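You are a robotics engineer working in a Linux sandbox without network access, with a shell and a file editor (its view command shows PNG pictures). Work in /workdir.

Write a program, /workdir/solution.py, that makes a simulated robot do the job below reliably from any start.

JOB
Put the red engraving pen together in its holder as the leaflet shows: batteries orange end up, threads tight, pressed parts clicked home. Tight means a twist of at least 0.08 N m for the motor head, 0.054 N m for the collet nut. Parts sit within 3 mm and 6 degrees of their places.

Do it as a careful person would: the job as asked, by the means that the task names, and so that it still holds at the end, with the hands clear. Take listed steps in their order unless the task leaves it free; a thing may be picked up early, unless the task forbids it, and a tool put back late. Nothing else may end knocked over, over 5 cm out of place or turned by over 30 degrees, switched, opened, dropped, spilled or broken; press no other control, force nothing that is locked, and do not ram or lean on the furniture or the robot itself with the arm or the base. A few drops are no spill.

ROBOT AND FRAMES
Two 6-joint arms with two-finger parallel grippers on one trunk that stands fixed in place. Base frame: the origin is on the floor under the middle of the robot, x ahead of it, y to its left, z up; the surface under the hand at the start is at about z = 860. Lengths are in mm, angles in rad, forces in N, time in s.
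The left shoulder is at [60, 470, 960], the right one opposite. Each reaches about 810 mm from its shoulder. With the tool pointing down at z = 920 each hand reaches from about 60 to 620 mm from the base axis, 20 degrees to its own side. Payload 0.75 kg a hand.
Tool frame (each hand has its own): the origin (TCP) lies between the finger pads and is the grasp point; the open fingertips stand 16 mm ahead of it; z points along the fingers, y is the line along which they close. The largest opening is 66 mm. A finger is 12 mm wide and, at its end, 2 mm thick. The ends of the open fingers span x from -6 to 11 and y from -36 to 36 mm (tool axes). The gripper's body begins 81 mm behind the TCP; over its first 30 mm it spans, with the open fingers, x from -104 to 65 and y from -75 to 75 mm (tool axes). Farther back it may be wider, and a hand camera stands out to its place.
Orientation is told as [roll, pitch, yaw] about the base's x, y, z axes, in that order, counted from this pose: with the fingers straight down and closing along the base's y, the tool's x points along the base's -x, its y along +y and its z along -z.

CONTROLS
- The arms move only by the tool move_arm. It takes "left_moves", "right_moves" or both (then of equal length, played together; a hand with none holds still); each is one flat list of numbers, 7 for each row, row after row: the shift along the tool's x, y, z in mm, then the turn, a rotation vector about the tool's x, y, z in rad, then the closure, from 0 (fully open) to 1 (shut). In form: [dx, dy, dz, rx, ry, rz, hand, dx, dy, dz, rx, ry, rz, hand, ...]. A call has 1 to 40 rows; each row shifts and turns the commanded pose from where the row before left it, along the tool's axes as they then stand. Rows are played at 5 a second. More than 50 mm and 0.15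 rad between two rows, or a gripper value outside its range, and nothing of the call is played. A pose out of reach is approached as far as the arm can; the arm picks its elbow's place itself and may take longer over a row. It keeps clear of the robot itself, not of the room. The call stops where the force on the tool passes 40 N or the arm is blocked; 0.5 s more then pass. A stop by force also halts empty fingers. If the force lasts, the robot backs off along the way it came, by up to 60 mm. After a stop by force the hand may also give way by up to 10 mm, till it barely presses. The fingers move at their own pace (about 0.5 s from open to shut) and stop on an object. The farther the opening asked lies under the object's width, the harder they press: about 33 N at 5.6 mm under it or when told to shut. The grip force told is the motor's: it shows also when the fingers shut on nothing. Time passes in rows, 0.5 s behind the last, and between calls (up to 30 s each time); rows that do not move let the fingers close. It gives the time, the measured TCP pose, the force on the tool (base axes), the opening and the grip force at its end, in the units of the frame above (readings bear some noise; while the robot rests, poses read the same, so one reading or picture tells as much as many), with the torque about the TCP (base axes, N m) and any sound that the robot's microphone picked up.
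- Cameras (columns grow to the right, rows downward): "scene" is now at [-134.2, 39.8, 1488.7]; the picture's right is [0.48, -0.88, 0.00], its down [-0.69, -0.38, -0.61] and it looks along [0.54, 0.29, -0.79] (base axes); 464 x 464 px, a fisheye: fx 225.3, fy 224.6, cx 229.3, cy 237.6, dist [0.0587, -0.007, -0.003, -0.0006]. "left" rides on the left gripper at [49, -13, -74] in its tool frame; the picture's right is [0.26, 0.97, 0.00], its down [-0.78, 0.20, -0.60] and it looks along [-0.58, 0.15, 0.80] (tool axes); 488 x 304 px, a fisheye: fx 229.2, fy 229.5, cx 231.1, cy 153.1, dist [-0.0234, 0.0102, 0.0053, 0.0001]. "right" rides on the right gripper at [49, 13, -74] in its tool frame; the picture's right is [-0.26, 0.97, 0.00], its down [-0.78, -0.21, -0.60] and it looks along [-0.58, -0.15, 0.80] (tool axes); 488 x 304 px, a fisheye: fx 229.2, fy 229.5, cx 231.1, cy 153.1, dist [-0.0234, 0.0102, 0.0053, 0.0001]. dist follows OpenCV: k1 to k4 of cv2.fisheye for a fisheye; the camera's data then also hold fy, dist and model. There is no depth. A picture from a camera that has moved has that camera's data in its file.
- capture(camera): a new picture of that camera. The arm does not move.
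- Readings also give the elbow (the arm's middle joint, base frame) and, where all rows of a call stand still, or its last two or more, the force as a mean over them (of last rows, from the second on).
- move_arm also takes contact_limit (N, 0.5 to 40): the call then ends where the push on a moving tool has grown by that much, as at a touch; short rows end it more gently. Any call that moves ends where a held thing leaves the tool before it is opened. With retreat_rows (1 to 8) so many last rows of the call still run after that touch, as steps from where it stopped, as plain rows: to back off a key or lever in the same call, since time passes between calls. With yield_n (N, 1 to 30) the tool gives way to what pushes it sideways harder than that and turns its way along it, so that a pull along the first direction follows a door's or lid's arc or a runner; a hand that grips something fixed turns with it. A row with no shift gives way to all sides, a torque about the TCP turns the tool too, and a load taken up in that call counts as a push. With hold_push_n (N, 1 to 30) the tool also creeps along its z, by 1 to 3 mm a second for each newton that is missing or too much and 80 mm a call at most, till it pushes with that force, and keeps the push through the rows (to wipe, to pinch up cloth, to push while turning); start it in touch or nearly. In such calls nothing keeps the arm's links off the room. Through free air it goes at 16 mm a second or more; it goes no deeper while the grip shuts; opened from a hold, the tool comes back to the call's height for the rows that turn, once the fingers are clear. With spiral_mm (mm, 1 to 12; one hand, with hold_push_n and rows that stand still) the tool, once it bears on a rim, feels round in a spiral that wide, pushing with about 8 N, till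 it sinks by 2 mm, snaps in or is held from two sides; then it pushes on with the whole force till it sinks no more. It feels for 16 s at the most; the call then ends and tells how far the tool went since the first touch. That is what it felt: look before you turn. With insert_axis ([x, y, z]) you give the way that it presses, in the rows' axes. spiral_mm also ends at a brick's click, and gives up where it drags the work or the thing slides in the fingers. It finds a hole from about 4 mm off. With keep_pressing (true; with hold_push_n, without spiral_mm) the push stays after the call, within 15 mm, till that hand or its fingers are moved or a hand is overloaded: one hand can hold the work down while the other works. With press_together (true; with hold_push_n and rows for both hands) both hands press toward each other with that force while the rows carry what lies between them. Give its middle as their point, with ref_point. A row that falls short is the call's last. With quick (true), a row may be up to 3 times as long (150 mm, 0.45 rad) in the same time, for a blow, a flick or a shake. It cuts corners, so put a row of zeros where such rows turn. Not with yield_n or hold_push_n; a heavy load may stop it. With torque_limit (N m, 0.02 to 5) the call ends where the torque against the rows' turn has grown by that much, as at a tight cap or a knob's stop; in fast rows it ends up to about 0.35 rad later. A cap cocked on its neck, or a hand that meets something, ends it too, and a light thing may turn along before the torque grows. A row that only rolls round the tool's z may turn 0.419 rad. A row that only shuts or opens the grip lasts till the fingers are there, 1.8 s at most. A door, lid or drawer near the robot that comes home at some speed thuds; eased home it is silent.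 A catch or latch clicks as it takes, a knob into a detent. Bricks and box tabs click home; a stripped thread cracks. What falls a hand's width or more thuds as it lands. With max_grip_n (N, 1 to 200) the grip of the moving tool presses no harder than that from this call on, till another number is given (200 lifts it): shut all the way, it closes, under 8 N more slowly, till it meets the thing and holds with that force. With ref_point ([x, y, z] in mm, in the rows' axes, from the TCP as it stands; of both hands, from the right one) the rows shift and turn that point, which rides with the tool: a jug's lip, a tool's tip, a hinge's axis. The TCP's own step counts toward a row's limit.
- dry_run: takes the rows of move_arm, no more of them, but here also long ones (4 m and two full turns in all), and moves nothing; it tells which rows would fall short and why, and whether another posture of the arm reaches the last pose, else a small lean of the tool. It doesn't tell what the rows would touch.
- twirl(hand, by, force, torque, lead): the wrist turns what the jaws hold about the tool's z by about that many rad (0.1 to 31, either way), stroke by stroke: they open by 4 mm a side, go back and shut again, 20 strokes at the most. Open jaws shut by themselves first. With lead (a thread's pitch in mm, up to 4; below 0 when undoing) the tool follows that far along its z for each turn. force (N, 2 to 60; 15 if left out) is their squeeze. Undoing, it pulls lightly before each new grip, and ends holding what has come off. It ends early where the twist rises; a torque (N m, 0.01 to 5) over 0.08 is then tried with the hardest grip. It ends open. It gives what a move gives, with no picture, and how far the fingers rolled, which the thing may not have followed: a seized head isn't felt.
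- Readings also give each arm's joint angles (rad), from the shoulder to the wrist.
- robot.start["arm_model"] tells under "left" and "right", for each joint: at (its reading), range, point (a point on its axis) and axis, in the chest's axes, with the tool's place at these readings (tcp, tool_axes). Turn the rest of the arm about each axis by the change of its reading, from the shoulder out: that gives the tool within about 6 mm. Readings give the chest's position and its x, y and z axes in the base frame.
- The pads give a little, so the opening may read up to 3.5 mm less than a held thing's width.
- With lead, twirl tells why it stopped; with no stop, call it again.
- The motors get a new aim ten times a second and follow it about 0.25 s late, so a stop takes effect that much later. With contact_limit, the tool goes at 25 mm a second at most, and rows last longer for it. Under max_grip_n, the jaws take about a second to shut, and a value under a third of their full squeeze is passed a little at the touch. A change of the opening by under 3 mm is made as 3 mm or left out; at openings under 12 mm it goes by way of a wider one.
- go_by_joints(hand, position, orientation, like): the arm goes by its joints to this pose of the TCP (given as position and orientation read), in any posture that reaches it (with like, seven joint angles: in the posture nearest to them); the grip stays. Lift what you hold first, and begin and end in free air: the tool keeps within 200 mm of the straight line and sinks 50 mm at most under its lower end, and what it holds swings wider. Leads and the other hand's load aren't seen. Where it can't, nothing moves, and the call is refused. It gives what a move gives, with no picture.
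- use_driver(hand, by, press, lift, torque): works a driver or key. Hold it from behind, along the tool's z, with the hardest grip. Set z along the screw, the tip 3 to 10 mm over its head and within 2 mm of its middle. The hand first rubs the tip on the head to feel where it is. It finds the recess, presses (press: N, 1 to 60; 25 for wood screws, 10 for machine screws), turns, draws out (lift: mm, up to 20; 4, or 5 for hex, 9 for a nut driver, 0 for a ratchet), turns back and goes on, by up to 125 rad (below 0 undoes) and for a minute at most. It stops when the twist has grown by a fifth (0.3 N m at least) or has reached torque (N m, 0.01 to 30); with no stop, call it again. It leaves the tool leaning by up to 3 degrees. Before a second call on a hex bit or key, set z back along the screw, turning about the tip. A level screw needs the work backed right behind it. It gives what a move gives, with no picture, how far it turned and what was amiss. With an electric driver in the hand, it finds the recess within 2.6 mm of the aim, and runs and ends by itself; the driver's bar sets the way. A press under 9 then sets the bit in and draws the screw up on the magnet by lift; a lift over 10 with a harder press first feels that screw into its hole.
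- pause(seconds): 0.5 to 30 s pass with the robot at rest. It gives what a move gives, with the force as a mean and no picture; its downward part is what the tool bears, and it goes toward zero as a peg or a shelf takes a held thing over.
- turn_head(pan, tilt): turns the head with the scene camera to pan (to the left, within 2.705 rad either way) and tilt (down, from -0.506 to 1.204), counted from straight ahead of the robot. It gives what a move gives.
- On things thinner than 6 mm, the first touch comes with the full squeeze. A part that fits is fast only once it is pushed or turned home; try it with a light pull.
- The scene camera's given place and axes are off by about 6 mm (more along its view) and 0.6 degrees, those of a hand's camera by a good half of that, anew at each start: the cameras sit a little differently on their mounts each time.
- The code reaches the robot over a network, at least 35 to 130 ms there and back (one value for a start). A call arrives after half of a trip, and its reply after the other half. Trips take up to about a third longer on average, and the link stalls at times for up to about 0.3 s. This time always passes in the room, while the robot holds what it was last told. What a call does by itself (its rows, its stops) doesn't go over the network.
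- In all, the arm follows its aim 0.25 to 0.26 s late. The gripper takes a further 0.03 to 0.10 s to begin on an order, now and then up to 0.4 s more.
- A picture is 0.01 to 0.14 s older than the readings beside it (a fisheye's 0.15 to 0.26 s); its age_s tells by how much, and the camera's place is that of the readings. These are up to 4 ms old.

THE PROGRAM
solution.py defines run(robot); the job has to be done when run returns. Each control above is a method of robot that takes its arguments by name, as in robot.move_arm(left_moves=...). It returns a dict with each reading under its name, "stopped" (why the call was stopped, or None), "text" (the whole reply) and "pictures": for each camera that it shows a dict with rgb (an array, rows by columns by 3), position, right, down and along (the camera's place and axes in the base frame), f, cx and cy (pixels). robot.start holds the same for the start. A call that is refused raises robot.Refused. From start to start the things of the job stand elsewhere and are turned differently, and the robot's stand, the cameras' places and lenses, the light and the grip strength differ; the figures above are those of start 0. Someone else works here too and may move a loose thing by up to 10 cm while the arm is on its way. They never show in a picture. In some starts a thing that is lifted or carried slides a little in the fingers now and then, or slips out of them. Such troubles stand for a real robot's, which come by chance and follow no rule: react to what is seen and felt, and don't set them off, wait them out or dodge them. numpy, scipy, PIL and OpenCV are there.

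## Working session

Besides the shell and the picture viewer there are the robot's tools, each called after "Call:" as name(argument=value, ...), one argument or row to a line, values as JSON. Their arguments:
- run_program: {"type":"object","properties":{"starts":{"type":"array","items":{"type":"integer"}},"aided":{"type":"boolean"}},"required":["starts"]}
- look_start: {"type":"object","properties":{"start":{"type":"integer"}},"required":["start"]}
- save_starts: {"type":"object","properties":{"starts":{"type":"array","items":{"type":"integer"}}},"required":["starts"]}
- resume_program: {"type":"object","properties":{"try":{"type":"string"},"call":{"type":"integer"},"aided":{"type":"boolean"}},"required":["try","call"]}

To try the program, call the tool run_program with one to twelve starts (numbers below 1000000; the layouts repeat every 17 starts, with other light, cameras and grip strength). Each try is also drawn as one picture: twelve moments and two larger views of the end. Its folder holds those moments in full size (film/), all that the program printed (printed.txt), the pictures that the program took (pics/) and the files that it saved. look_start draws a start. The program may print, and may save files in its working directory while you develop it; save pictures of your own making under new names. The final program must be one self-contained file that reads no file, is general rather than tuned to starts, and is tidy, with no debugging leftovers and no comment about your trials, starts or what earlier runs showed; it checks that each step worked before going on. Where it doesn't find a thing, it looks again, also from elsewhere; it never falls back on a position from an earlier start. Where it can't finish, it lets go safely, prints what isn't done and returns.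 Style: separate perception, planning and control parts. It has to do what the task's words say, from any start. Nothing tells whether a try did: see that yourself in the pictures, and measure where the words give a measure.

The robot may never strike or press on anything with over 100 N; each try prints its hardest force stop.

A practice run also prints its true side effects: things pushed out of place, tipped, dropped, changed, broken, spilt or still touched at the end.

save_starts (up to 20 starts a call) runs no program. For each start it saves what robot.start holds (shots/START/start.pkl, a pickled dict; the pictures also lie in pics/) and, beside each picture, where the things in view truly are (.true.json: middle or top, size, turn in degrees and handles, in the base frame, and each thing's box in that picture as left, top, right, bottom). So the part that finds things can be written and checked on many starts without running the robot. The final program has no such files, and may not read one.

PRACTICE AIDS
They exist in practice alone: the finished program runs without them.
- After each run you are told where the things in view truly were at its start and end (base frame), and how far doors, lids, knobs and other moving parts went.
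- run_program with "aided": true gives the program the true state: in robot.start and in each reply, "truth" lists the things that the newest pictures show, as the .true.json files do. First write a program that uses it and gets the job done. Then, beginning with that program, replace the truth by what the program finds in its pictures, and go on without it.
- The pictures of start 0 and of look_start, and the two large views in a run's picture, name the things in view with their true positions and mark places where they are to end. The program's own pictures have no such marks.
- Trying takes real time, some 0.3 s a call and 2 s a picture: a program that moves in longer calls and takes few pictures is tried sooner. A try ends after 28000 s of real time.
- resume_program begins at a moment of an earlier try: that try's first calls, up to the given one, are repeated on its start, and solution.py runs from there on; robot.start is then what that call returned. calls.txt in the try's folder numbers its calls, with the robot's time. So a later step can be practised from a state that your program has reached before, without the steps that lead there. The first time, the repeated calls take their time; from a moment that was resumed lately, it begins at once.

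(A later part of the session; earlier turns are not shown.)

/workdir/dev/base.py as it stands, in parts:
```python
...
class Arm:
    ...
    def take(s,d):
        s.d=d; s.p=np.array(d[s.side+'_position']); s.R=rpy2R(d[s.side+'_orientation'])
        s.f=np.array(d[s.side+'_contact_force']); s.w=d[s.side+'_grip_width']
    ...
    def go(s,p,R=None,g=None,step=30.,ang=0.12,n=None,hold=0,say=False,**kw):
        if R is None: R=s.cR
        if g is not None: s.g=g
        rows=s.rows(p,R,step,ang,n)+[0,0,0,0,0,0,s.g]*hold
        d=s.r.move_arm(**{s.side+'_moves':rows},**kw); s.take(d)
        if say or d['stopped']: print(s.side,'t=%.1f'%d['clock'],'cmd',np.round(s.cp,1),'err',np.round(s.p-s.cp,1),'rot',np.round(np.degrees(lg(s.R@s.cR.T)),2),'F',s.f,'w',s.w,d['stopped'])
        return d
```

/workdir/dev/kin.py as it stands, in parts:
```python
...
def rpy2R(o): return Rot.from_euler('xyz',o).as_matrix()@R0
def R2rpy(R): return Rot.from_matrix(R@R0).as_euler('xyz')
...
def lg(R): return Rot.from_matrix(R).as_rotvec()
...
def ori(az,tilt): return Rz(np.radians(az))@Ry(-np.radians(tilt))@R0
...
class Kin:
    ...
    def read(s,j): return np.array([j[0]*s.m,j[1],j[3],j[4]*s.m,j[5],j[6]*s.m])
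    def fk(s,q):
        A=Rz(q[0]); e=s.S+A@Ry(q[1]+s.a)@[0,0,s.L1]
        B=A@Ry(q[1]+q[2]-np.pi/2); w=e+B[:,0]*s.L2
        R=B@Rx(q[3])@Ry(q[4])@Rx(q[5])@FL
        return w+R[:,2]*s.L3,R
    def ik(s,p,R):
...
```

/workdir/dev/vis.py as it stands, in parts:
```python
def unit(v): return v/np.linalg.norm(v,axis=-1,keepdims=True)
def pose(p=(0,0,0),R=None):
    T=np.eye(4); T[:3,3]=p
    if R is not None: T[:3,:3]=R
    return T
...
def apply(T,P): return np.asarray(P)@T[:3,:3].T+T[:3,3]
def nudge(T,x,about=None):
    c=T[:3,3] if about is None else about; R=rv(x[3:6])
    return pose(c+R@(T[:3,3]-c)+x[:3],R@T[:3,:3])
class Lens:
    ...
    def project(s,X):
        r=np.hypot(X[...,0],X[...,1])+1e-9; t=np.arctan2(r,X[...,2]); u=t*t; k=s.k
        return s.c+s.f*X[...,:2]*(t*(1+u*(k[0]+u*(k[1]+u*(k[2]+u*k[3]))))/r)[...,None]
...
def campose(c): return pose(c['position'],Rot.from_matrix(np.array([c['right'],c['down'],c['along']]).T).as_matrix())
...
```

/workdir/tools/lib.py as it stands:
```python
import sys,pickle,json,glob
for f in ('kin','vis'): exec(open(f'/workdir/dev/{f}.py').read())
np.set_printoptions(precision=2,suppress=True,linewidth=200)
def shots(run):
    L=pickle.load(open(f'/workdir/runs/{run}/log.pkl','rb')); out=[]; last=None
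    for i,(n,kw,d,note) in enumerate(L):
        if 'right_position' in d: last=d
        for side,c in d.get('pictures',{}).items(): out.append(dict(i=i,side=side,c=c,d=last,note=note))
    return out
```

View /workdir/tmp/a.png

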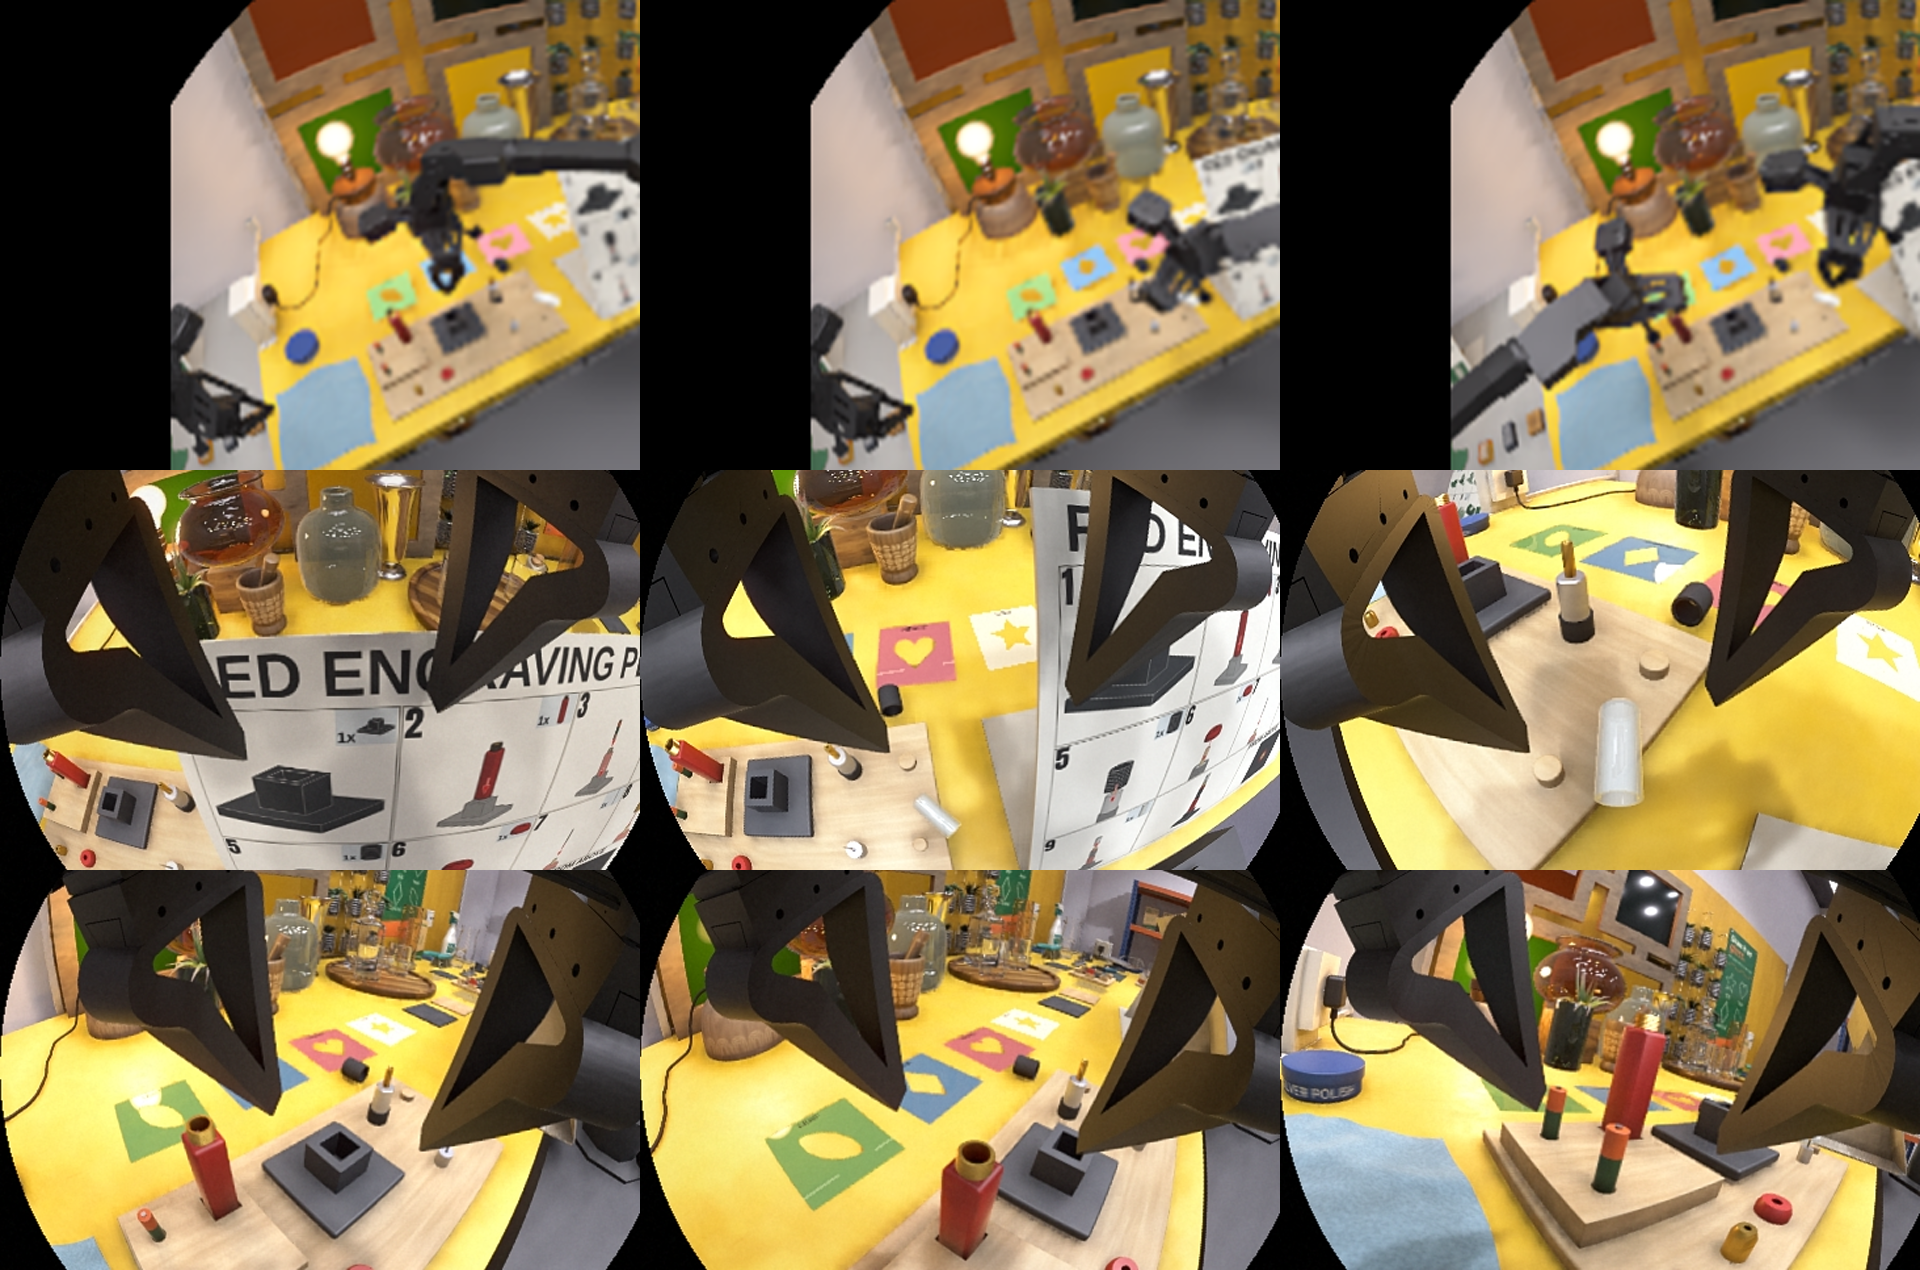

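```bash
cd /workdir && cat > tools/stiff.py <<'EOF'
exec(open('/workdir/tools/lib.py').read())
L=pickle.load(open('runs/006_start13/log.pkl','rb')); k=Kin('right'); A=[];B=[]; aim=None
def jac(q):
    p,R=k.fk(q); return np.array([np.r_[(k.fk(q+e*1e-5)[0]-p)/1e-2,lg(k.fk(q+e*1e-5)[1]@R.T)/1e-5] for e in np.eye(6)]).T
for n,kw,d,note in L[1:]:
    aim=(np.array(kw['position']),rpy2R(kw['orientation'])) if n=='go_by_joints' else note['right']
    qc=k.ik(*aim); q=k.ik(np.array(d['right_position']),rpy2R(d['right_orientation']))
    A.append(q-qc); B.append(jac(q).T@np.r_[d['right_contact_force'],d['right_torque']])
A=np.array(A);B=np.array(B)
for j in range(6):
    p=np.polyfit(A[:,j],B[:,j],1); print(j,p,np.corrcoef(A[:,j],B[:,j])[0,1],B[:,j].min(),B[:,j].max(),B[:,j].std(),A[:,j].std())
EOF
python tools/stiff.py
```

```text
0 [50.7   0.02] 0.41183101614181933 -0.7011863681281546 0.8083111555133771 0.2827523431850168 0.002296735320124605
1 [42.9  -0.38] 0.4667537519929806 -0.8336298517122164 1.9088304710926256 0.4175074374969964 0.004542639167798376
2 [192.52  -1.62] 0.5856485051686976 -2.2383740048914924 1.8903756600750097 0.8139036244073791 0.002475963566816987
3 [-1.56  0.01] -0.07442342801832473 -0.2100363268210424 0.38001812204457575 0.09147557677603692 0.0043505487210763845
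4 [23.76 -0.3 ] 0.17587462869621528 -1.1949864574448121 0.7463890450000485 0.39935213175126355 0.0029563567438295217
5 [1.51 0.  ] 0.2309353949377705 -0.08347503035351436 0.1069370806428608 0.033217338597576446 0.005096554330422061
```

```bash
cd /workdir
python - <<'EOF'
import pickle,numpy as np
X,mm,MT=pickle.load(open('/workdir/tmp/fing2.pkl','rb'))
np.set_printoptions(precision=2,suppress=True)
print(X); A=np.array(list(mm.values())); print(A.mean(0)*[1,1,1,57,57,57],A.std(0)*[1,1,1,57,57,57],np.abs(A).max(0)*[1,1,1,57,57,57])
D=pickle.load(open('/workdir/tmp/ba.pkl','rb'))[0]; print({k:round(float(v),2) for k,v in D.items()})
for s in (0,5,13):
    d=pickle.load(open(f'/workdir/shots/{s}/start.pkl','rb'))
    print(d['arm_model']['left']['point'][1],d['chest position'],[(k,c['f'],c['cx'],c['rgb'].shape) for k,c in d['pictures'].items()])
EOF
cat > dev/e5.py <<'EOF'
def main(robot):
    L=Arm(robot,'left'); A=Arm(robot,'right')
    def byj(a,p,R):
        a.cp=np.array(p,float); a.cR=R
        try: a.take(robot.go_by_joints(hand=a.side,position=list(map(float,a.cp)),orientation=list(map(float,R2rpy(a.cR)))))
        except robot.Refused as e: print(e)
        print(a.side,a.d['clock'],a.p,a.d['stopped'])
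    byj(A,[300,-150,1120],ori(50,10)); byj(L,[250,200,1100],ori(-60,30)); 
    byj(A,[300,-80,1000],ori(50,10)); byj(L,[280,110,1030],ori(-85,65))
    for az in (0,45,90,135,180,-45,-90):
        byj(A,[300,-80,1000],ori(az,0)); robot.capture(camera='left')
    A.go(A.cp,g=1,hold=3); robot.capture(camera='left')
    byj(A,[300,-80,1000],ori(0,0)); robot.capture(camera='left')
    byj(A,[300,-80,1000],ori(90,0)); robot.capture(camera='left')
    robot.turn_head(pan=0,tilt=0.8); robot.capture(camera='scene')
    print('\n'*300)
EOF
cat dev/kin.py dev/base.py dev/e5.py > solution.py
```

```text
[[ -0.71   0.05  15.37]
 [  8.25   0.1   15.44]
 [-20.13   5.43 -38.35]
 [  9.33   3.13  13.55]
 [ 19.22  23.86 -35.07]
 [  2.62   2.08  -1.93]
 [-14.41   6.6  -50.12]
 [  9.74   5.56 -37.92]]
[-0.   -0.4  -0.01 -0.1  -0.    0.03] [3.17 1.86 4.29 0.18 0.16 0.27] [8.22 4.72 9.84 0.49 0.4  1.14]
{'bx': 88.87, 'by': 177.08, 'btop': 869.0, 'kx0': -26.44, 'kx1': 68.97, 'ky0': 71.93, 'ky1': 171.45, 'ktop': 882.67, 'hx': 20.0, 'hy': -0.0, 'pw': 44.41, 'ptop': 881.06, 'sw': 18.78, 'stop': 910.79, 'iw': 11.33, 'rx': 48.16, 'ry': 93.72, 'rw': 10.72, 'rtop': 954.81, 'nr': 8.05, 'ntop': 964.55, 'nir': 6.3, 'b1x': 48.28, 'b1y': 148.66, 'b2x': -6.55, 'b2y': 148.78, 'br': 5.0, 'bt': 911.73, 'bm': 899.76, 'mx': 44.99, 'my': -91.82, 'mr0': 11.32, 'mz0': 885.05, 'mr1': 9.42, 'mz1': 912.01, 'mr2': 3.46, 'mz2': 935.0, 'gx': -59.62, 'gy': 55.0, 'gr0': 12.63, 'gz0': 873.97, 'gr1': 10.44, 'gz1': 877.98, 'gr2': 3.63, 'ux': -63.44, 'uy': 111.9, 'ur0': 6.88, 'uz0': 880.93, 'ur1': 4.97, 'uz1': 884.46, 'sx': -39.83, 'sy': -91.56, 'sr': 7.94, 'sz': 884.98, 'p1x': 45.05, 'p1y': -152.75, 'p2x': -39.96, 'p2y': -152.42, 'pr1': 8.8, 'pr2': 6.58, 'pz': 876.78}
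[60.0, 470.0, 0.0] [0.1, 0.1, 960.0] [('scene', 225.3, 229.3, (464, 464, 3)), ('right', 229.2, 231.1, (304, 488, 3)), ('left', 229.2, 231.1, (304, 488, 3))]
[60.0, 470.0, 0.0] [0.1, 0.0, 960.1] [('scene', 225.3, 229.3, (464, 464, 3)), ('right', 229.2, 231.1, (304, 488, 3)), ('left', 229.2, 231.1, (304, 488, 3))]
[60.0, 470.0, 0.0] [0.1, -0.1, 959.9] [('scene', 225.3, 229.3, (464, 464, 3)), ('right', 229.2, 231.1, (304, 488, 3)), ('left', 229.2, 231.1, (304, 488, 3))]
```

Call:
run_program(
  starts=[13],
)

```text
start 13: the program ran to its end; ended at 26 s after 26 calls; force stops 0; side effects: none; picture: runs/007_start13/film.png
truly, at the start (base frame, mm): battery barrel middle [383.0, 34.0, 917.0], turned -90.0 degrees; battery middle [383.0, 89.0, 891.0], turned -90.0 degrees; battery middle [328.0, 89.0, 891.0], turned -90.0 degrees; rubber grip sleeve middle [456.0, -201.0, 872.0], turned 97.0 degrees; motor head middle [380.0, -152.0, 902.0], turned -90.0 degrees; nose ring middle [275.0, -5.0, 873.0], turned -90.0 degrees; yellow-banded burr middle [295.0, -152.0, 893.0], turned -90.0 degrees; collet nut middle [271.0, 52.0, 877.0], turned -90.0 degrees; clear guard cap middle [321.0, -233.0, 878.0], turned -53.0 degrees; pen parts board middle [335.0, -60.0, 872.0], turned -90.0 degrees; assembly holder middle [355.0, -60.0, 890.0], turned -90.0 degrees; engraving pen leaflet middle [322.0, -509.0, 993.0], turned -90.0 degrees; polishing cloth middle [335.0, 246.0, 861.0], its own corners [[236.0, 353.0, 861.0], [225.0, 159.0, 861.0], [422.0, 146.0, 862.0], [433.0, 340.0, 862.0]], 100% lying open; heart stencil middle [530.0, -235.0, 860.0], turned -94.0 degrees; star stencil middle [535.0, -370.0, 860.0], turned -87.0 degrees; leaf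 stencil middle [530.0, 35.0, 860.0], turned -92.0 degrees
truly, at the end (base frame, mm): battery barrel middle [383.0, 34.0, 917.0], turned -90.0 degrees; battery middle [383.0, 89.0, 891.0], turned -90.0 degrees; battery middle [328.0, 89.0, 891.0], turned -90.0 degrees; rubber grip sleeve middle [456.0, -201.0, 872.0], turned 97.0 degrees; motor head middle [380.0, -152.0, 902.0], turned -90.0 degrees; nose ring middle [275.0, -5.0, 873.0], turned -90.0 degrees; yellow-banded burr middle [295.0, -152.0, 893.0], turned -90.0 degrees; collet nut middle [271.0, 52.0, 877.0], turned -90.0 degrees; clear guard cap middle [321.0, -233.0, 878.0], turned -53.0 degrees; assembly holder middle [355.0, -60.0, 890.0], turned -90.0 degrees; pen parts board middle [335.0, -60.0, 872.0], turned -90.0 degrees; polishing cloth middle [335.0, 246.0, 861.0], its own corners [[236.0, 353.0, 861.0], [225.0, 159.0, 861.0], [422.0, 146.0, 862.0], [433.0, 340.0, 862.0]], 100% lying open; diamond stencil middle [535.0, -100.0, 860.0], turned -88.0 degrees; leaf stencil middle [530.0, 35.0, 860.0], turned -92.0 degrees; heart stencil middle [530.0, -235.0, 860.0], turned -94.0 degrees; top left drawer unit drawer middle [453.0, 35.0, 744.0], slid to 0.0 (shut 0.0, open 475.0)
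truly, parts that move: top left drawer unit drawer slides from 0 (shut) to 475 (open) mm: 0 at the start, 0 to 0 on the way, 0 at the end
right 1.2 [ 298.9 -152.8 1113.1] None
left 3.0 [ 250.   199.2 1094.1] None
right 4.1 [299.3 -81.2 997.6] None
left 6.5 [ 278.1  110.2 1028.2] None
right 7.9 [297.8 -81.7 993.1] None
right 9.3 [298.3 -81.5 993.7] None
right 10.6 [298.6 -81.6 993.6] None
right 12.0 [298.4 -81.5 993.6] None
right 13.4 [298.6 -81.6 993.6] None
right 17.1 [298.4 -81.2 993.6] None
right 18.5 [298.3 -81.1 993.6] None
right 22.2 [298.8 -81.1 993.6] None
right 24.2 [299.  -80.8 993.4] None
```

```bash
cd /workdir && cat > tmp/hm.py <<'EOF'
exec(open('/workdir/tools/lib.py').read())
X,mm,MT=pickle.load(open('tmp/fing2.pkl','rb'))
S=[s for s in shots('007_start13') if s['i']>0 and s['side']=='left']
ims=[]
for s in S[:7]+S[8:]:
    c=s['c']; ln=Lens(c); T=campose(c)@inv(MT['left'])@nudge(MT['left'],mm[(13,'left')])
    H=pose(s['d']['right_position'],rpy2R(s['d']['right_orientation']))
    # orthographic-like resampling on the plane through the right TCP facing the camera
    n=unit((T[:3,3]-H[:3,3])*[1,1,0]); u=np.cross([0,0,1],n)
    a,b=np.meshgrid(np.arange(-150,150,.5),np.arange(230,-30,-.5)); P=H[:3,3]+a[...,None]*u+b[...,None]*[0,0,1]
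    uv=ln.project(apply(inv(T),P.reshape(-1,3))).reshape(*a.shape,2).astype('f4')
    im=cv2.remap((255*(c['rgb'][...,::-1]/255.)**.6).astype('u1'),uv[...,0],uv[...,1],cv2.INTER_CUBIC)
    for k in range(0,600,100): im[:,k]=(0,255,0)
    for k in range(60,520,100): im[k]=(0,255,0)
    ims.append(im)
cv2.imwrite('tmp/a.png',np.vstack([np.hstack(ims[i:i+3]) for i in (0,3,6)]))
EOF
python tmp/hm.py
```

```text
(no output)
```

View /workdir/tmp/a.png

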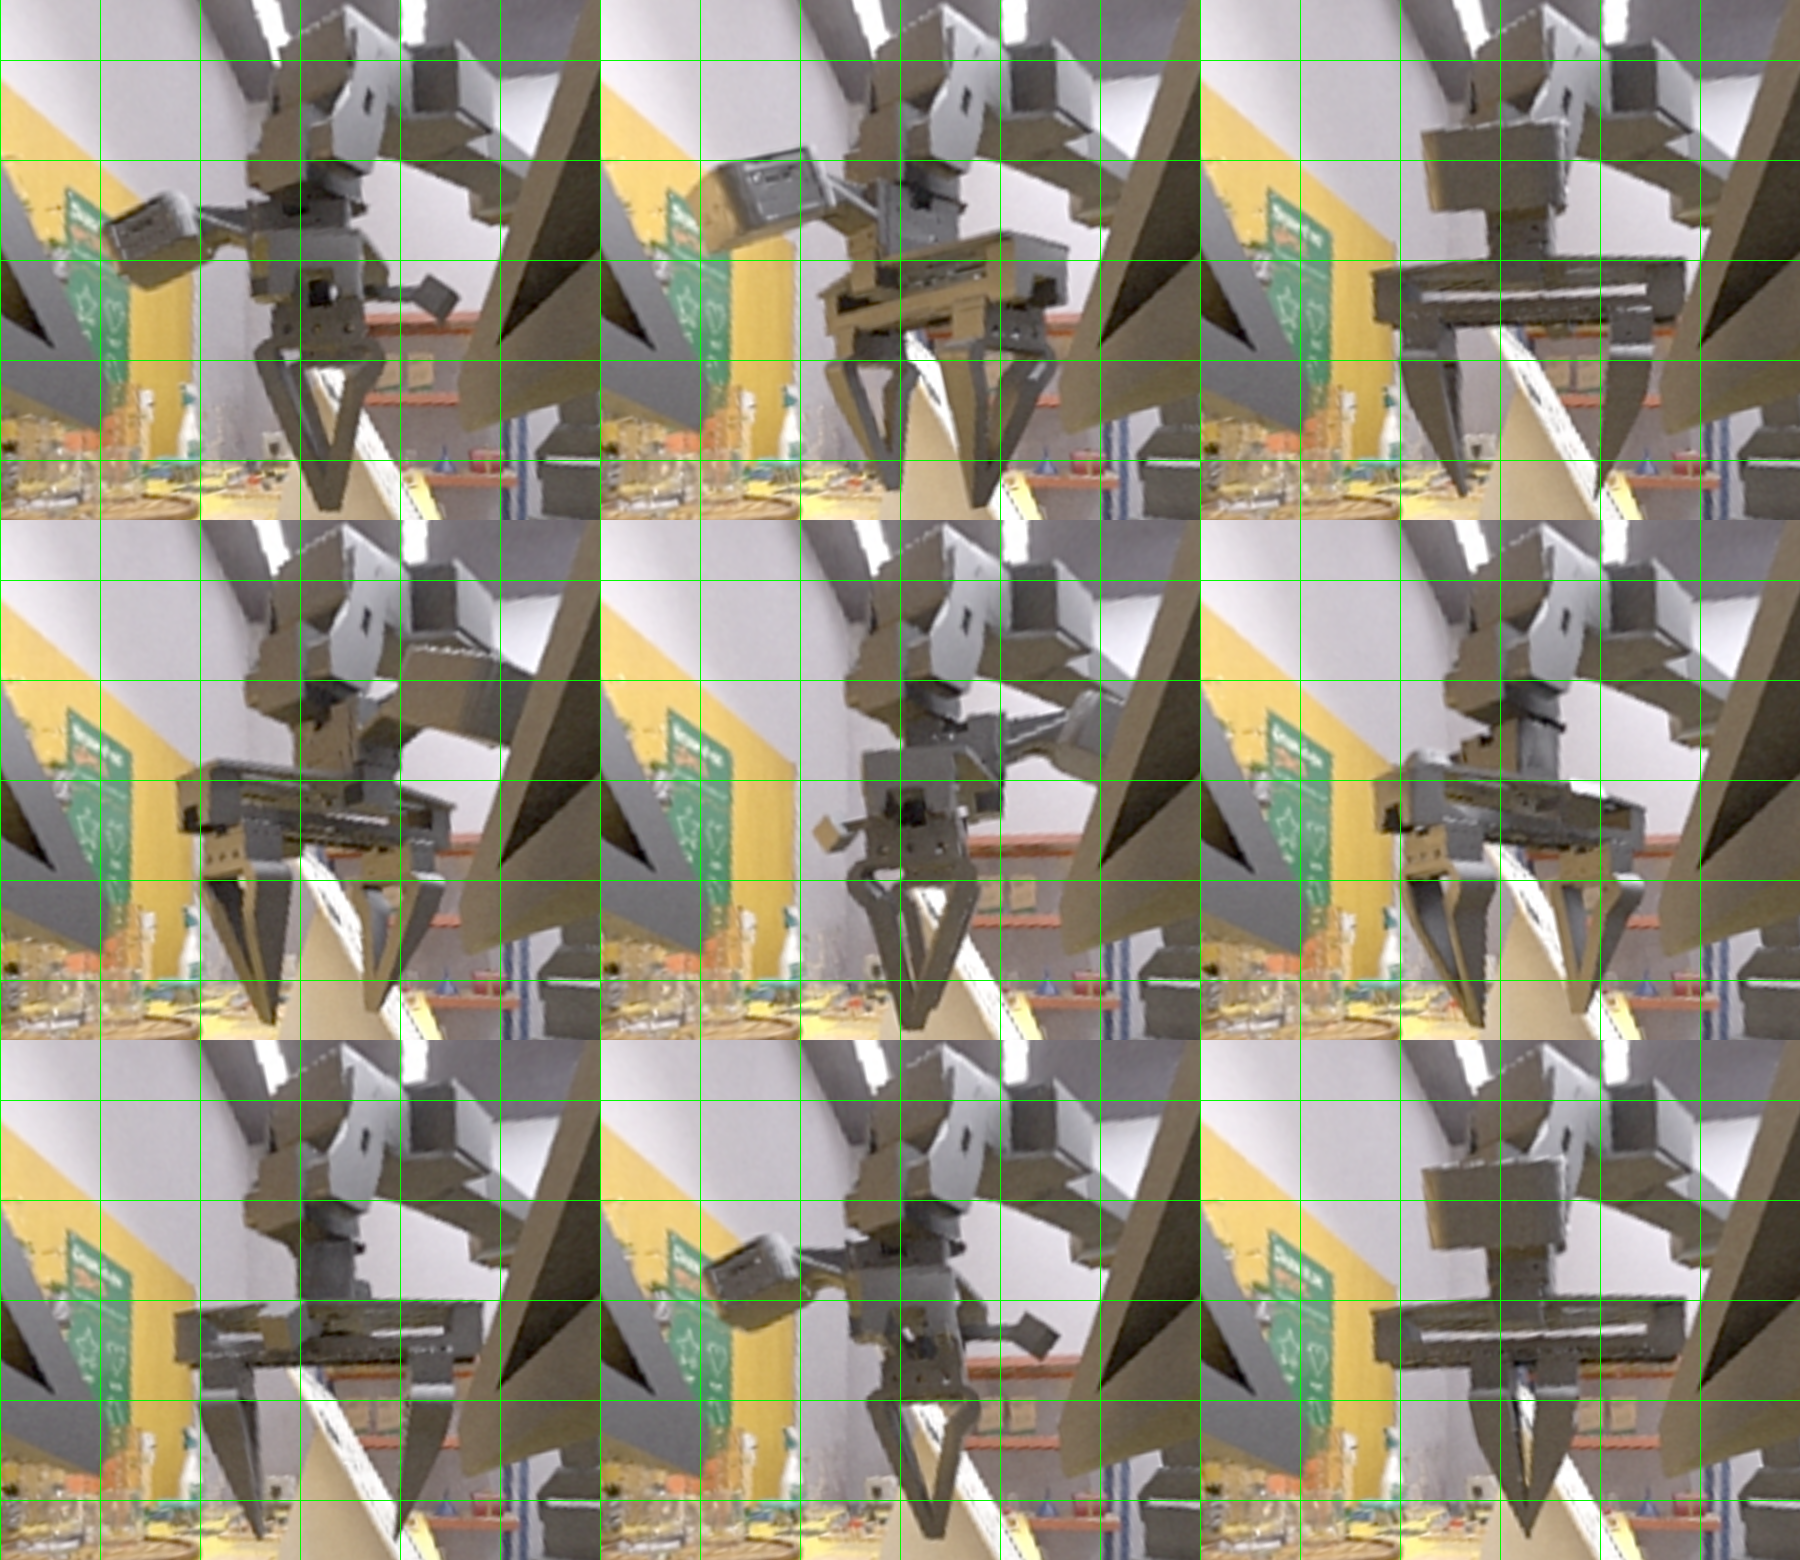

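```bash
cd /workdir && mkdir -p old && mv dev/e?.py old/ && cat > dev/a_geom.py <<'EOF'
"""Puts the red engraving pen together in its holder.

Perception fits edge models of the parts to the camera pictures and learns from them how far the arms'
readings are off.  Planning chooses hands, grips and paths that are in reach and clear.  Control moves
the soft arms in closed loop.  The job at the end strings the leaflet's steps together and checks each.
Lengths are in mm, angles in rad, and poses are 4 x 4 matrices in the base frame unless said otherwise.
"""
import itertools

import cv2
import numpy as np
from scipy.spatial import ConvexHull
from scipy.spatial.transform import Rotation

# ======================================================================================================
# Geometry
# ======================================================================================================

DEG = np.pi / 180
UP = np.array([0., 0., 1.])
FINGERS_DOWN = np.diag([-1., 1., -1.])


class Trouble(Exception):
    """A step did not work out."""


def norm(v):
    return np.linalg.norm(v, axis=-1)


def unit(v):
    return v / (norm(v)[..., None] + 1e-12)


def wrap(angle):
    return (angle + np.pi) % (2 * np.pi) - np.pi


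def rot(vector):
    return cv2.Rodrigues(np.asarray(vector, float))[0]


def rot_x(a):
    return rot([a, 0, 0])


def rot_y(a):
    return rot([0, a, 0])


def rot_z(a):
    return rot([0, 0, a])


def rotvec(R):
    return Rotation.from_matrix(R).as_rotvec()


def swing(a, b):
    """The shortest rotation vector that takes direction a to direction b."""
    axis = np.cross(a, b)
    return unit(axis) * np.arctan2(norm(axis), a @ b)


def pose(p=(0, 0, 0), R=np.eye(3)):
    T = np.eye(4)
    T[:3, :3], T[:3, 3] = R, p
    return T


def inverse(T):
    return pose(-T[:3, :3].T @ T[:3, 3], T[:3, :3].T)


def apply(T, points):
    return np.asarray(points, float) @ T[:3, :3].T + T[:3, 3]


def shifted(T, by):
    return pose(T[:3, 3] + by, T[:3, :3])


def nudged(T, twist, about=None):
    """T shifted by twist[:3] and turned by twist[3:] about its own origin or the given point."""
    centre = T[:3, 3] if about is None else about
    R = rot(twist[3:])
    return pose(centre + R @ (T[:3, 3] - centre) + twist[:3], R @ T[:3, :3])


def twist_between(A, B):
    return np.r_[B[:3, 3] - A[:3, 3], rotvec(B[:3, :3] @ A[:3, :3].T)]


def lever(offset):
    """Turns a twist about one point into the same twist about a point that lies this far from it."""
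    M = np.eye(6)
    M[:3, 3:] = np.cross(offset, np.eye(3))
    return M


def both(R):
    """Applies a rotation to both halves of a twist."""
    return np.kron(np.eye(2), R)


def leaning(azimuth, tilt):
    """Tool axes with the fingers leaning from straight down toward the azimuth, the camera below them."""
    return rot_z(azimuth) @ rot_y(-tilt) @ FINGERS_DOWN


def heading(v):
    return np.arctan2(v[1], v[0])


class Linkage:
    """Kinematics of one arm.  Joints: waist, shoulder, elbow, forearm roll, wrist pitch, tool turn."""
    UPPER, CRANK, FORE, HAND = 305.85, 0.196, 300., 199.7
    FLANGE = np.array([[0., 0., 1.], [0., 1., 0.], [-1., 0., 0.]])
    LOW = np.array([-3.05, -1.81, 0.04, -3.05, -1.83, -3.05])
    HIGH = np.array([3.05, 1.22, 3.10, 3.05, 2.19, 3.05])

    def __init__(self, side, shoulder):
        self.shoulder = shoulder
        self.mirror = 1 if side == 'right' else -1
        self.signs = np.array([self.mirror, 1, 1, self.mirror, 1, self.mirror])

    def from_reading(self, angles):
        return np.delete(angles, 2) * self.signs

    def to_reading(self, q):
        return np.insert(q * self.signs, 2, 0.)

    def chain(self, q):
        """The tool's pose, and a point on each joint's axis with that axis."""
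        waist = rot_z(q[0])
        elbow = self.shoulder + waist @ rot_y(q[1] + self.CRANK)[:, 2] * self.UPPER
        fore = waist @ rot_y(q[1] + q[2] - np.pi / 2)
        wrist = elbow + fore[:, 0] * self.FORE
        rolled = fore @ rot_x(q[3])
        R = rolled @ rot_y(q[4]) @ rot_x(q[5]) @ self.FLANGE
        points = np.array([self.shoulder, self.shoulder, elbow, wrist, wrist, wrist])
        axes = np.array([UP, waist[:, 1], waist[:, 1], fore[:, 0], rolled[:, 1], R[:, 2]])
        return pose(wrist + R[:, 2] * self.HAND, R), points, axes

    def forward(self, q):
        return self.chain(q)[0]

    def jacobian(self, q):
        T, points, axes = self.chain(q)
        return np.vstack([np.cross(axes, T[:3, 3] - points).T, axes.T])

    def slack(self, T):
        """How much farther the arm could stretch at this pose."""
        return self.UPPER + self.FORE - norm(T[:3, 3] - T[:3, 2] * self.HAND - self.shoulder)

    def solve(self, T, near=np.zeros(6)):
        """The joint angles for a pose, with the wrist as near to the given angles as can be, or None."""
        w = T[:3, 3] - T[:3, 2] * self.HAND - self.shoulder
        d = norm(w)
        if not 100 < d < self.UPPER + self.FORE:
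            return None
        upper = np.arccos((self.UPPER ** 2 + d * d - self.FORE ** 2) / (2 * self.UPPER * d))
        fore = np.arccos((self.FORE ** 2 + d * d - self.UPPER ** 2) / (2 * self.FORE * d))
        slope = np.arccos(w[2] / d)
        arm = [heading(w), slope - upper - self.CRANK, upper + fore + self.CRANK]
        M = (rot_z(arm[0]) @ rot_y(slope + fore - np.pi / 2)).T @ T[:3, :3] @ self.FLANGE.T
        pitch = np.arccos(np.clip(M[0, 0], -1, 1))
        options = [np.array(arm + [np.arctan2(s * M[1, 0], -s * M[2, 0]), s * pitch,
                                   np.arctan2(s * M[0, 1], s * M[0, 2])]) for s in (1, -1)]
        options = [q for q in options if (q > self.LOW).all() and (q < self.HIGH).all()]
        return min(options, key=lambda q: abs(q[3] - near[3]), default=None)


EOF
cat > dev/b_model.py <<'EOF'
# ======================================================================================================
# Models of the things
# ======================================================================================================

def stations(length, spacing):
    """Evenly spread fractions of a line, as a column."""
    n = max(2, int(round(length / spacing)))
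    return ((np.arange(n) + .5) / n)[:, None]


class Hull:
    """A convex solid that hides things and is in the way, but has no edges to look for."""

    def __init__(self, corners):
        self.corners = np.array(corners, float)
        self.planes = np.unique(ConvexHull(self.corners).equations.round(6), axis=0)

    def edges(self, eye):
        return []

    def hides(self, points, eye, grow):
        height = points @ self.planes[:, :3].T + self.planes[:, 3] - grow
        rate = (eye - points) @ self.planes[:, :3].T + 1e-9
        crossing = -height / rate
        return (np.where(rate < 0, crossing, 0).max(1).clip(0) < np.where(rate > 0, crossing, 1).min(1).clip(None, 1))

    def distance(self, points):
        return (points @ self.planes[:, :3].T + self.planes[:, 3]).max(1)

    def surface(self, spacing):
        """Points over the solid's skin, for clearance checks."""
        hull = ConvexHull(self.corners)
        points = [self.corners]
        for a, b, c in self.corners[hull.simplices]:
            n = int(max(norm(a - b), norm(b - c), norm(c - a)) / spacing) + 1
            points.append([a + (b - a) * i / n + (c - a) * j / n for i in range(n + 1) for j in range(n + 1 - i)])
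        points = np.vstack(points)
        return points[np.sort(np.unique(np.round(points / spacing * 1.5), axis=0, return_index=True)[1])]


class Box(Hull):
    """A box whose edges may be rounded; a rounded edge shows only where it bounds the outline."""

    def __init__(self, low, high, fillet=0., spacing=5., trust=1., foot=1.):
        super().__init__(list(itertools.product(*zip(low, high))))
        self.low, self.high = np.array(low, float), np.array(high, float)
        self.fillet, self.spacing, self.trust, self.foot = fillet, spacing, trust, foot

    def edges(self, eye):
        found = []
        for a, i, j in itertools.product(range(3) if self.trust else (), (-1, 1), (-1, 1)):
            b, c = (a + 1) % 3, (a + 2) % 3
            start, along = self.low.copy(), np.eye(3)[a]
            start[b] = self.high[b] if i > 0 else self.low[b]
            start[c] = self.high[c] if j > 0 else self.low[c]
            trust = self.trust * (self.foot if a != 2 and start[2] == self.low[2] else 1)
            view = eye - start
            faces = int(view[b] * i > 0) + int(view[c] * j > 0)
            if not trust or faces == 0 or (faces == 2 and self.fillet):
                continue
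            out = unit(np.array([-view[c], view[b]]))
            start[[b, c]] += self.fillet * (out * np.sign(out @ [i, j]) - [i, j])
            length = self.high[a] - self.low[a] - 2 * self.fillet
            points = start + along * (self.fillet + length * stations(length, self.spacing))
            found.append((points, np.tile(along, (len(points), 1)), trust))
        return found

    def hides(self, points, eye, grow):
        return super().hides(points, eye, grow - 0.45 * self.fillet * (grow < 0))

    def distance(self, points):
        beyond = np.maximum(self.low - points, points - self.high)
        return norm(beyond.clip(0)) + beyond.max(1).clip(None, 0)


class Round:
    """A turned solid about an upright axis: bands (z0, r0, z1, r1), and rims (z, r) that show as circles."""

    def __init__(self, bands, rims, at=(0, 0, 0), spacing=2.5, trust=1., clear=False):
        self.bands, self.rims, self.at = bands, rims, np.array(at, float)
        self.spacing, self.trust, self.clear = spacing, trust, clear

    def edges(self, eye):
        eye = eye - self.at
        found = []
        for z0, r0, z1, r1 in self.bands:
            grazing = (r0 + (r1 - r0) / (z1 - z0) * (eye[2] - z0)) / (norm(eye[:2]) + 1e-9)
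            for a in heading(eye) + np.arccos(grazing) * np.array([-1, 1]) if abs(grazing) < 1 else ():
                start = np.array([r0 * np.cos(a), r0 * np.sin(a), z0])
                line = np.array([r1 * np.cos(a), r1 * np.sin(a), z1]) - start
                points = self.at + start + line * stations(norm(line), self.spacing)
                found.append((points, np.tile(unit(line), (len(points), 1)), self.trust))
        for z, r in self.rims:
            a = heading(eye) + 2 * np.pi * stations(2 * np.pi * max(r, 3), self.spacing)[:, 0]
            points = self.at + np.c_[r * np.cos(a), r * np.sin(a), z + 0 * a]
            found.append((points, np.c_[-np.sin(a), np.cos(a), 0 * a], self.trust * .5))
        return found

    def hides(self, points, eye, grow):
        sight, points = eye - points + 1e-9, points - self.at
        hidden = np.zeros(len(points), bool)
        for z0, r0, z1, r1 in () if self.clear else self.bands:
            ends = (np.array([[z0 - grow], [z1 + grow]]) - points[:, 2]) / sight[:, 2]
            first, last = ends.min(0).clip(0), ends.max(0).clip(None, 1)
            taper = (r1 - r0) / (z1 - z0)
            radius, widening = r0 + grow + taper * (points[:, 2] - z0), taper * sight[:, 2]
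            a = (sight[:, :2] ** 2).sum(1) - widening ** 2
            b = (points[:, :2] * sight[:, :2]).sum(1) - radius * widening
            c = (points[:, :2] ** 2).sum(1) - radius ** 2
            t = np.array([first, last, np.clip(-b / a.clip(1e-9), first, last)])
            hidden |= (last > first) & (((a * t + 2 * b) * t + c).min(0) < 0)
        return hidden

    def distance(self, points):
        points = points - self.at
        radius, z = norm(points[:, :2]), points[:, 2]
        beyond = np.array([[radius - max(r0, r1), np.maximum(z0 - z, z - z1)] for z0, r0, z1, r1 in self.bands])
        return (np.linalg.norm(beyond.clip(0), axis=1) + beyond.max(1).clip(None, 0)).min(0)

    def surface(self, spacing):
        a = np.arange(8) * np.pi / 4
        return self.at + np.vstack([np.c_[r * np.cos(a), r * np.sin(a), z + 0 * a] for z0, r0, z1, r1 in self.bands
                                    for z, r in np.linspace([z0, r0], [z1, r1], int((z1 - z0) / spacing) + 2)])


class Body:
    """A rigid thing.  `place` is its pose in the frame of what carries it: a hand, a body or nothing."""

    def __init__(self, name, shapes, place=np.eye(4), carrier=None):
        self.name, self.shapes, self.place, self.carrier = name, shapes, place, carrier

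    @property
    def pose(self):
        return self.place if self.carrier is None else self.carrier.pose @ self.place

    def put(self, T, carrier):
        self.place = T if carrier is None else inverse(carrier.pose) @ T
        self.carrier = carrier

    def rides_on(self, other):
        return self is other or self.carrier is other or (isinstance(self.carrier, Body) and self.carrier.rides_on(other))

    def point(self, height):
        return apply(self.pose, UP * height)


TABLE_Z = 860.
BOARD_TOP = 9.

# The board's frame lies on the table under its middle; each part's frame lies in the middle of its foot.
BOARD = [Box((-89, -177.2, 0), (89, 177.2, BOARD_TOP), spacing=12, trust=.3),
         Box((-26.5, 72, BOARD_TOP), (69, 171.5, 22.7), spacing=8, trust=.5, foot=.5),
         Round([(0, 7.95, 16, 7.95)], [(0, 7.95), (16, 7.95)], at=(-39.9, -91.7, BOARD_TOP), spacing=4),
         Round([(0, 8.8, 7.8, 8.8)], [(0, 8.8), (7.8, 8.8)], at=(45, -152.7, BOARD_TOP), spacing=5, trust=.5),
         Round([(0, 6.6, 7.8, 6.6)], [(0, 6.6), (7.8, 6.6)], at=(-40, -152.5, BOARD_TOP), spacing=5, trust=.5)]
HOLDER = [Box((-44.5, -44.5, 0), (44.5, 44.5, 12), fillet=2, foot=.3),
          Box((-18.85, -18.85, 12), (18.85, 18.85, 41.9), spacing=4, foot=.5),
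          Box((-11.35, -11.35, 41.85), (11.35, 11.35, 41.9), spacing=4, foot=0)]
HOLDER_AT = (20, 0, BOARD_TOP)
LEAFLET = [Hull([(x, y, z) for x, z in ((-97, 0), (97, 0), (38, 265)) for y in (-210, 210)])]


class Part(Body):
    """A part of the pen: its model, its length, and its place on the board if it has one."""
    KINDS = {
        'barrel': (96, (48.15, 93.8, 9), [Box((-10.8, -10.8, 0), (10.8, 10.8, 86), fillet=2.5, spacing=3),
                                          Round([(86, 8.05, 95.8, 8.05)], [(95.8, 8.05), (95.8, 6.3)], spacing=2)]),
        'battery': (44, (48.3, 148.8, 9), [Round([(0, 5.05, 42.8, 5.05)], [(0, 5.05), (30.8, 5.05), (42.8, 5.05)])]),
        'second battery': (44, (-6.6, 148.8, 9), [Round([(0, 5.05, 42.8, 5.05)], [(0, 5.05), (30.8, 5.05), (42.8, 5.05)])]),
        'motor head': (66, (45, -91.9, 9), [Round([(0, 11.4, 16, 11.4), (16, 9.45, 43, 9.45), (43, 3.5, 66, 3.5)],
                                                  [(0, 11.4), (16, 9.45), (43, 9.1), (66, 3.5)], spacing=2)]),
        'sleeve': (28, None, [Round([(0, 12.9, 28, 12.9)], [(0, 12.7), (0, 9.8), (28, 12.7), (28, 9.8)])]),
        'nose ring': (9, (-59.7, 55, 9), [Round([(0, 12.7, 5, 12.7), (5, 12.7, 9, 10.45)],
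                                                [(0, 12.7), (9, 10.45), (9, 3.65)], spacing=2)]),
        'burr': (38, (-39.9, -91.7, 14), [Round([(0, 1.17, 38, 1.17)], [], spacing=1.5)]),
        'collet nut': (15.5, (-63.5, 112, 9), [Round([(0, 6.9, 12, 6.9), (12, 6.9, 15.5, 5)],
                                                     [(0, 6.9), (15.5, 5)], spacing=1.5)]),
        'cap': (46, None, [Round([(0, 10, 46, 10)], [(0, 10), (46, 9.3)], clear=True)]),
    }

    def __init__(self, name):
        self.length, self.home, shapes = self.KINDS[name]
        super().__init__(name, shapes)
        self.skin = np.vstack([shape.surface(8) for shape in shapes])


class Gripper:
    """The shape of a hand in its tool frame."""
    TIP = np.array([3.8, 0, 15.4])
    FINGER = Hull([(-.7, 0, 15.4), (8.3, 0, 15.4), (-.7, 2.6, 15.4), (8.9, 2.6, 15.4), (-26, 7, -52), (19, 6.5, -48),
                   (20, 26, -39), (-22, 26, -39)])
    KNUCKLE = Box((-29, 7, -72), (29, 32, -42), trust=0)
    # Edges of one finger that its own camera sees: start, end, number of samples, least contrast.
    OUTLINE = [((-.71, .05, 15.37), (8.25, .1, 15.44), 4, 8), ((-.71, .05, 15.37), (-20.13, 5.43, -38.35), 14, 8),
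               ((9.33, 3.13, 13.55), (19.22, 23.86, -35.07), 14, 8), ((2.62, 2.08, -1.93), (-14.41, 6.6, -50.12), 10, 1.5),
               ((2.62, 2.08, -1.93), (9.74, 5.56, -37.92), 10, 1.5)]

    def __init__(self, mount):
        x, y, z = mount[:3, 3]
        self.frame = [Box((-32, -76, -103), (24, 76, -70), trust=0), Box((-107, -25, -137), (-30, 25, -85), trust=0),
                      Box((-38, -32, -225), (32, 32, -100), trust=0)]
        self.camera = Box((20, y - 13, z - 22), (x + 19, y + 13, z + 8), trust=0)
        self.frame_skin = np.vstack([box.surface(22) for box in self.frame] + [self.camera.surface(14)])
        self.finger_skin = np.vstack([self.FINGER.surface(6), self.KNUCKLE.surface(16)])

    @staticmethod
    def jaws(width):
        """Frames of the two fingers; the second is mirrored."""
        return [pose((0, side * width / 2, 0), np.diag([1., side, 1.])) for side in (1, -1)]

    def solids(self, T, width, camera=True):
        """The hand's solids with their poses."""
        return ([(shape, T @ jaw) for jaw in self.jaws(width) for shape in (self.FINGER, self.KNUCKLE)]
                + [(shape, T) for shape in self.frame + [self.camera] * camera])

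    def fingers_skin(self, width):
        return np.vstack([apply(jaw, self.finger_skin) for jaw in self.jaws(width)])


EOF
```

```text
(no output)
```

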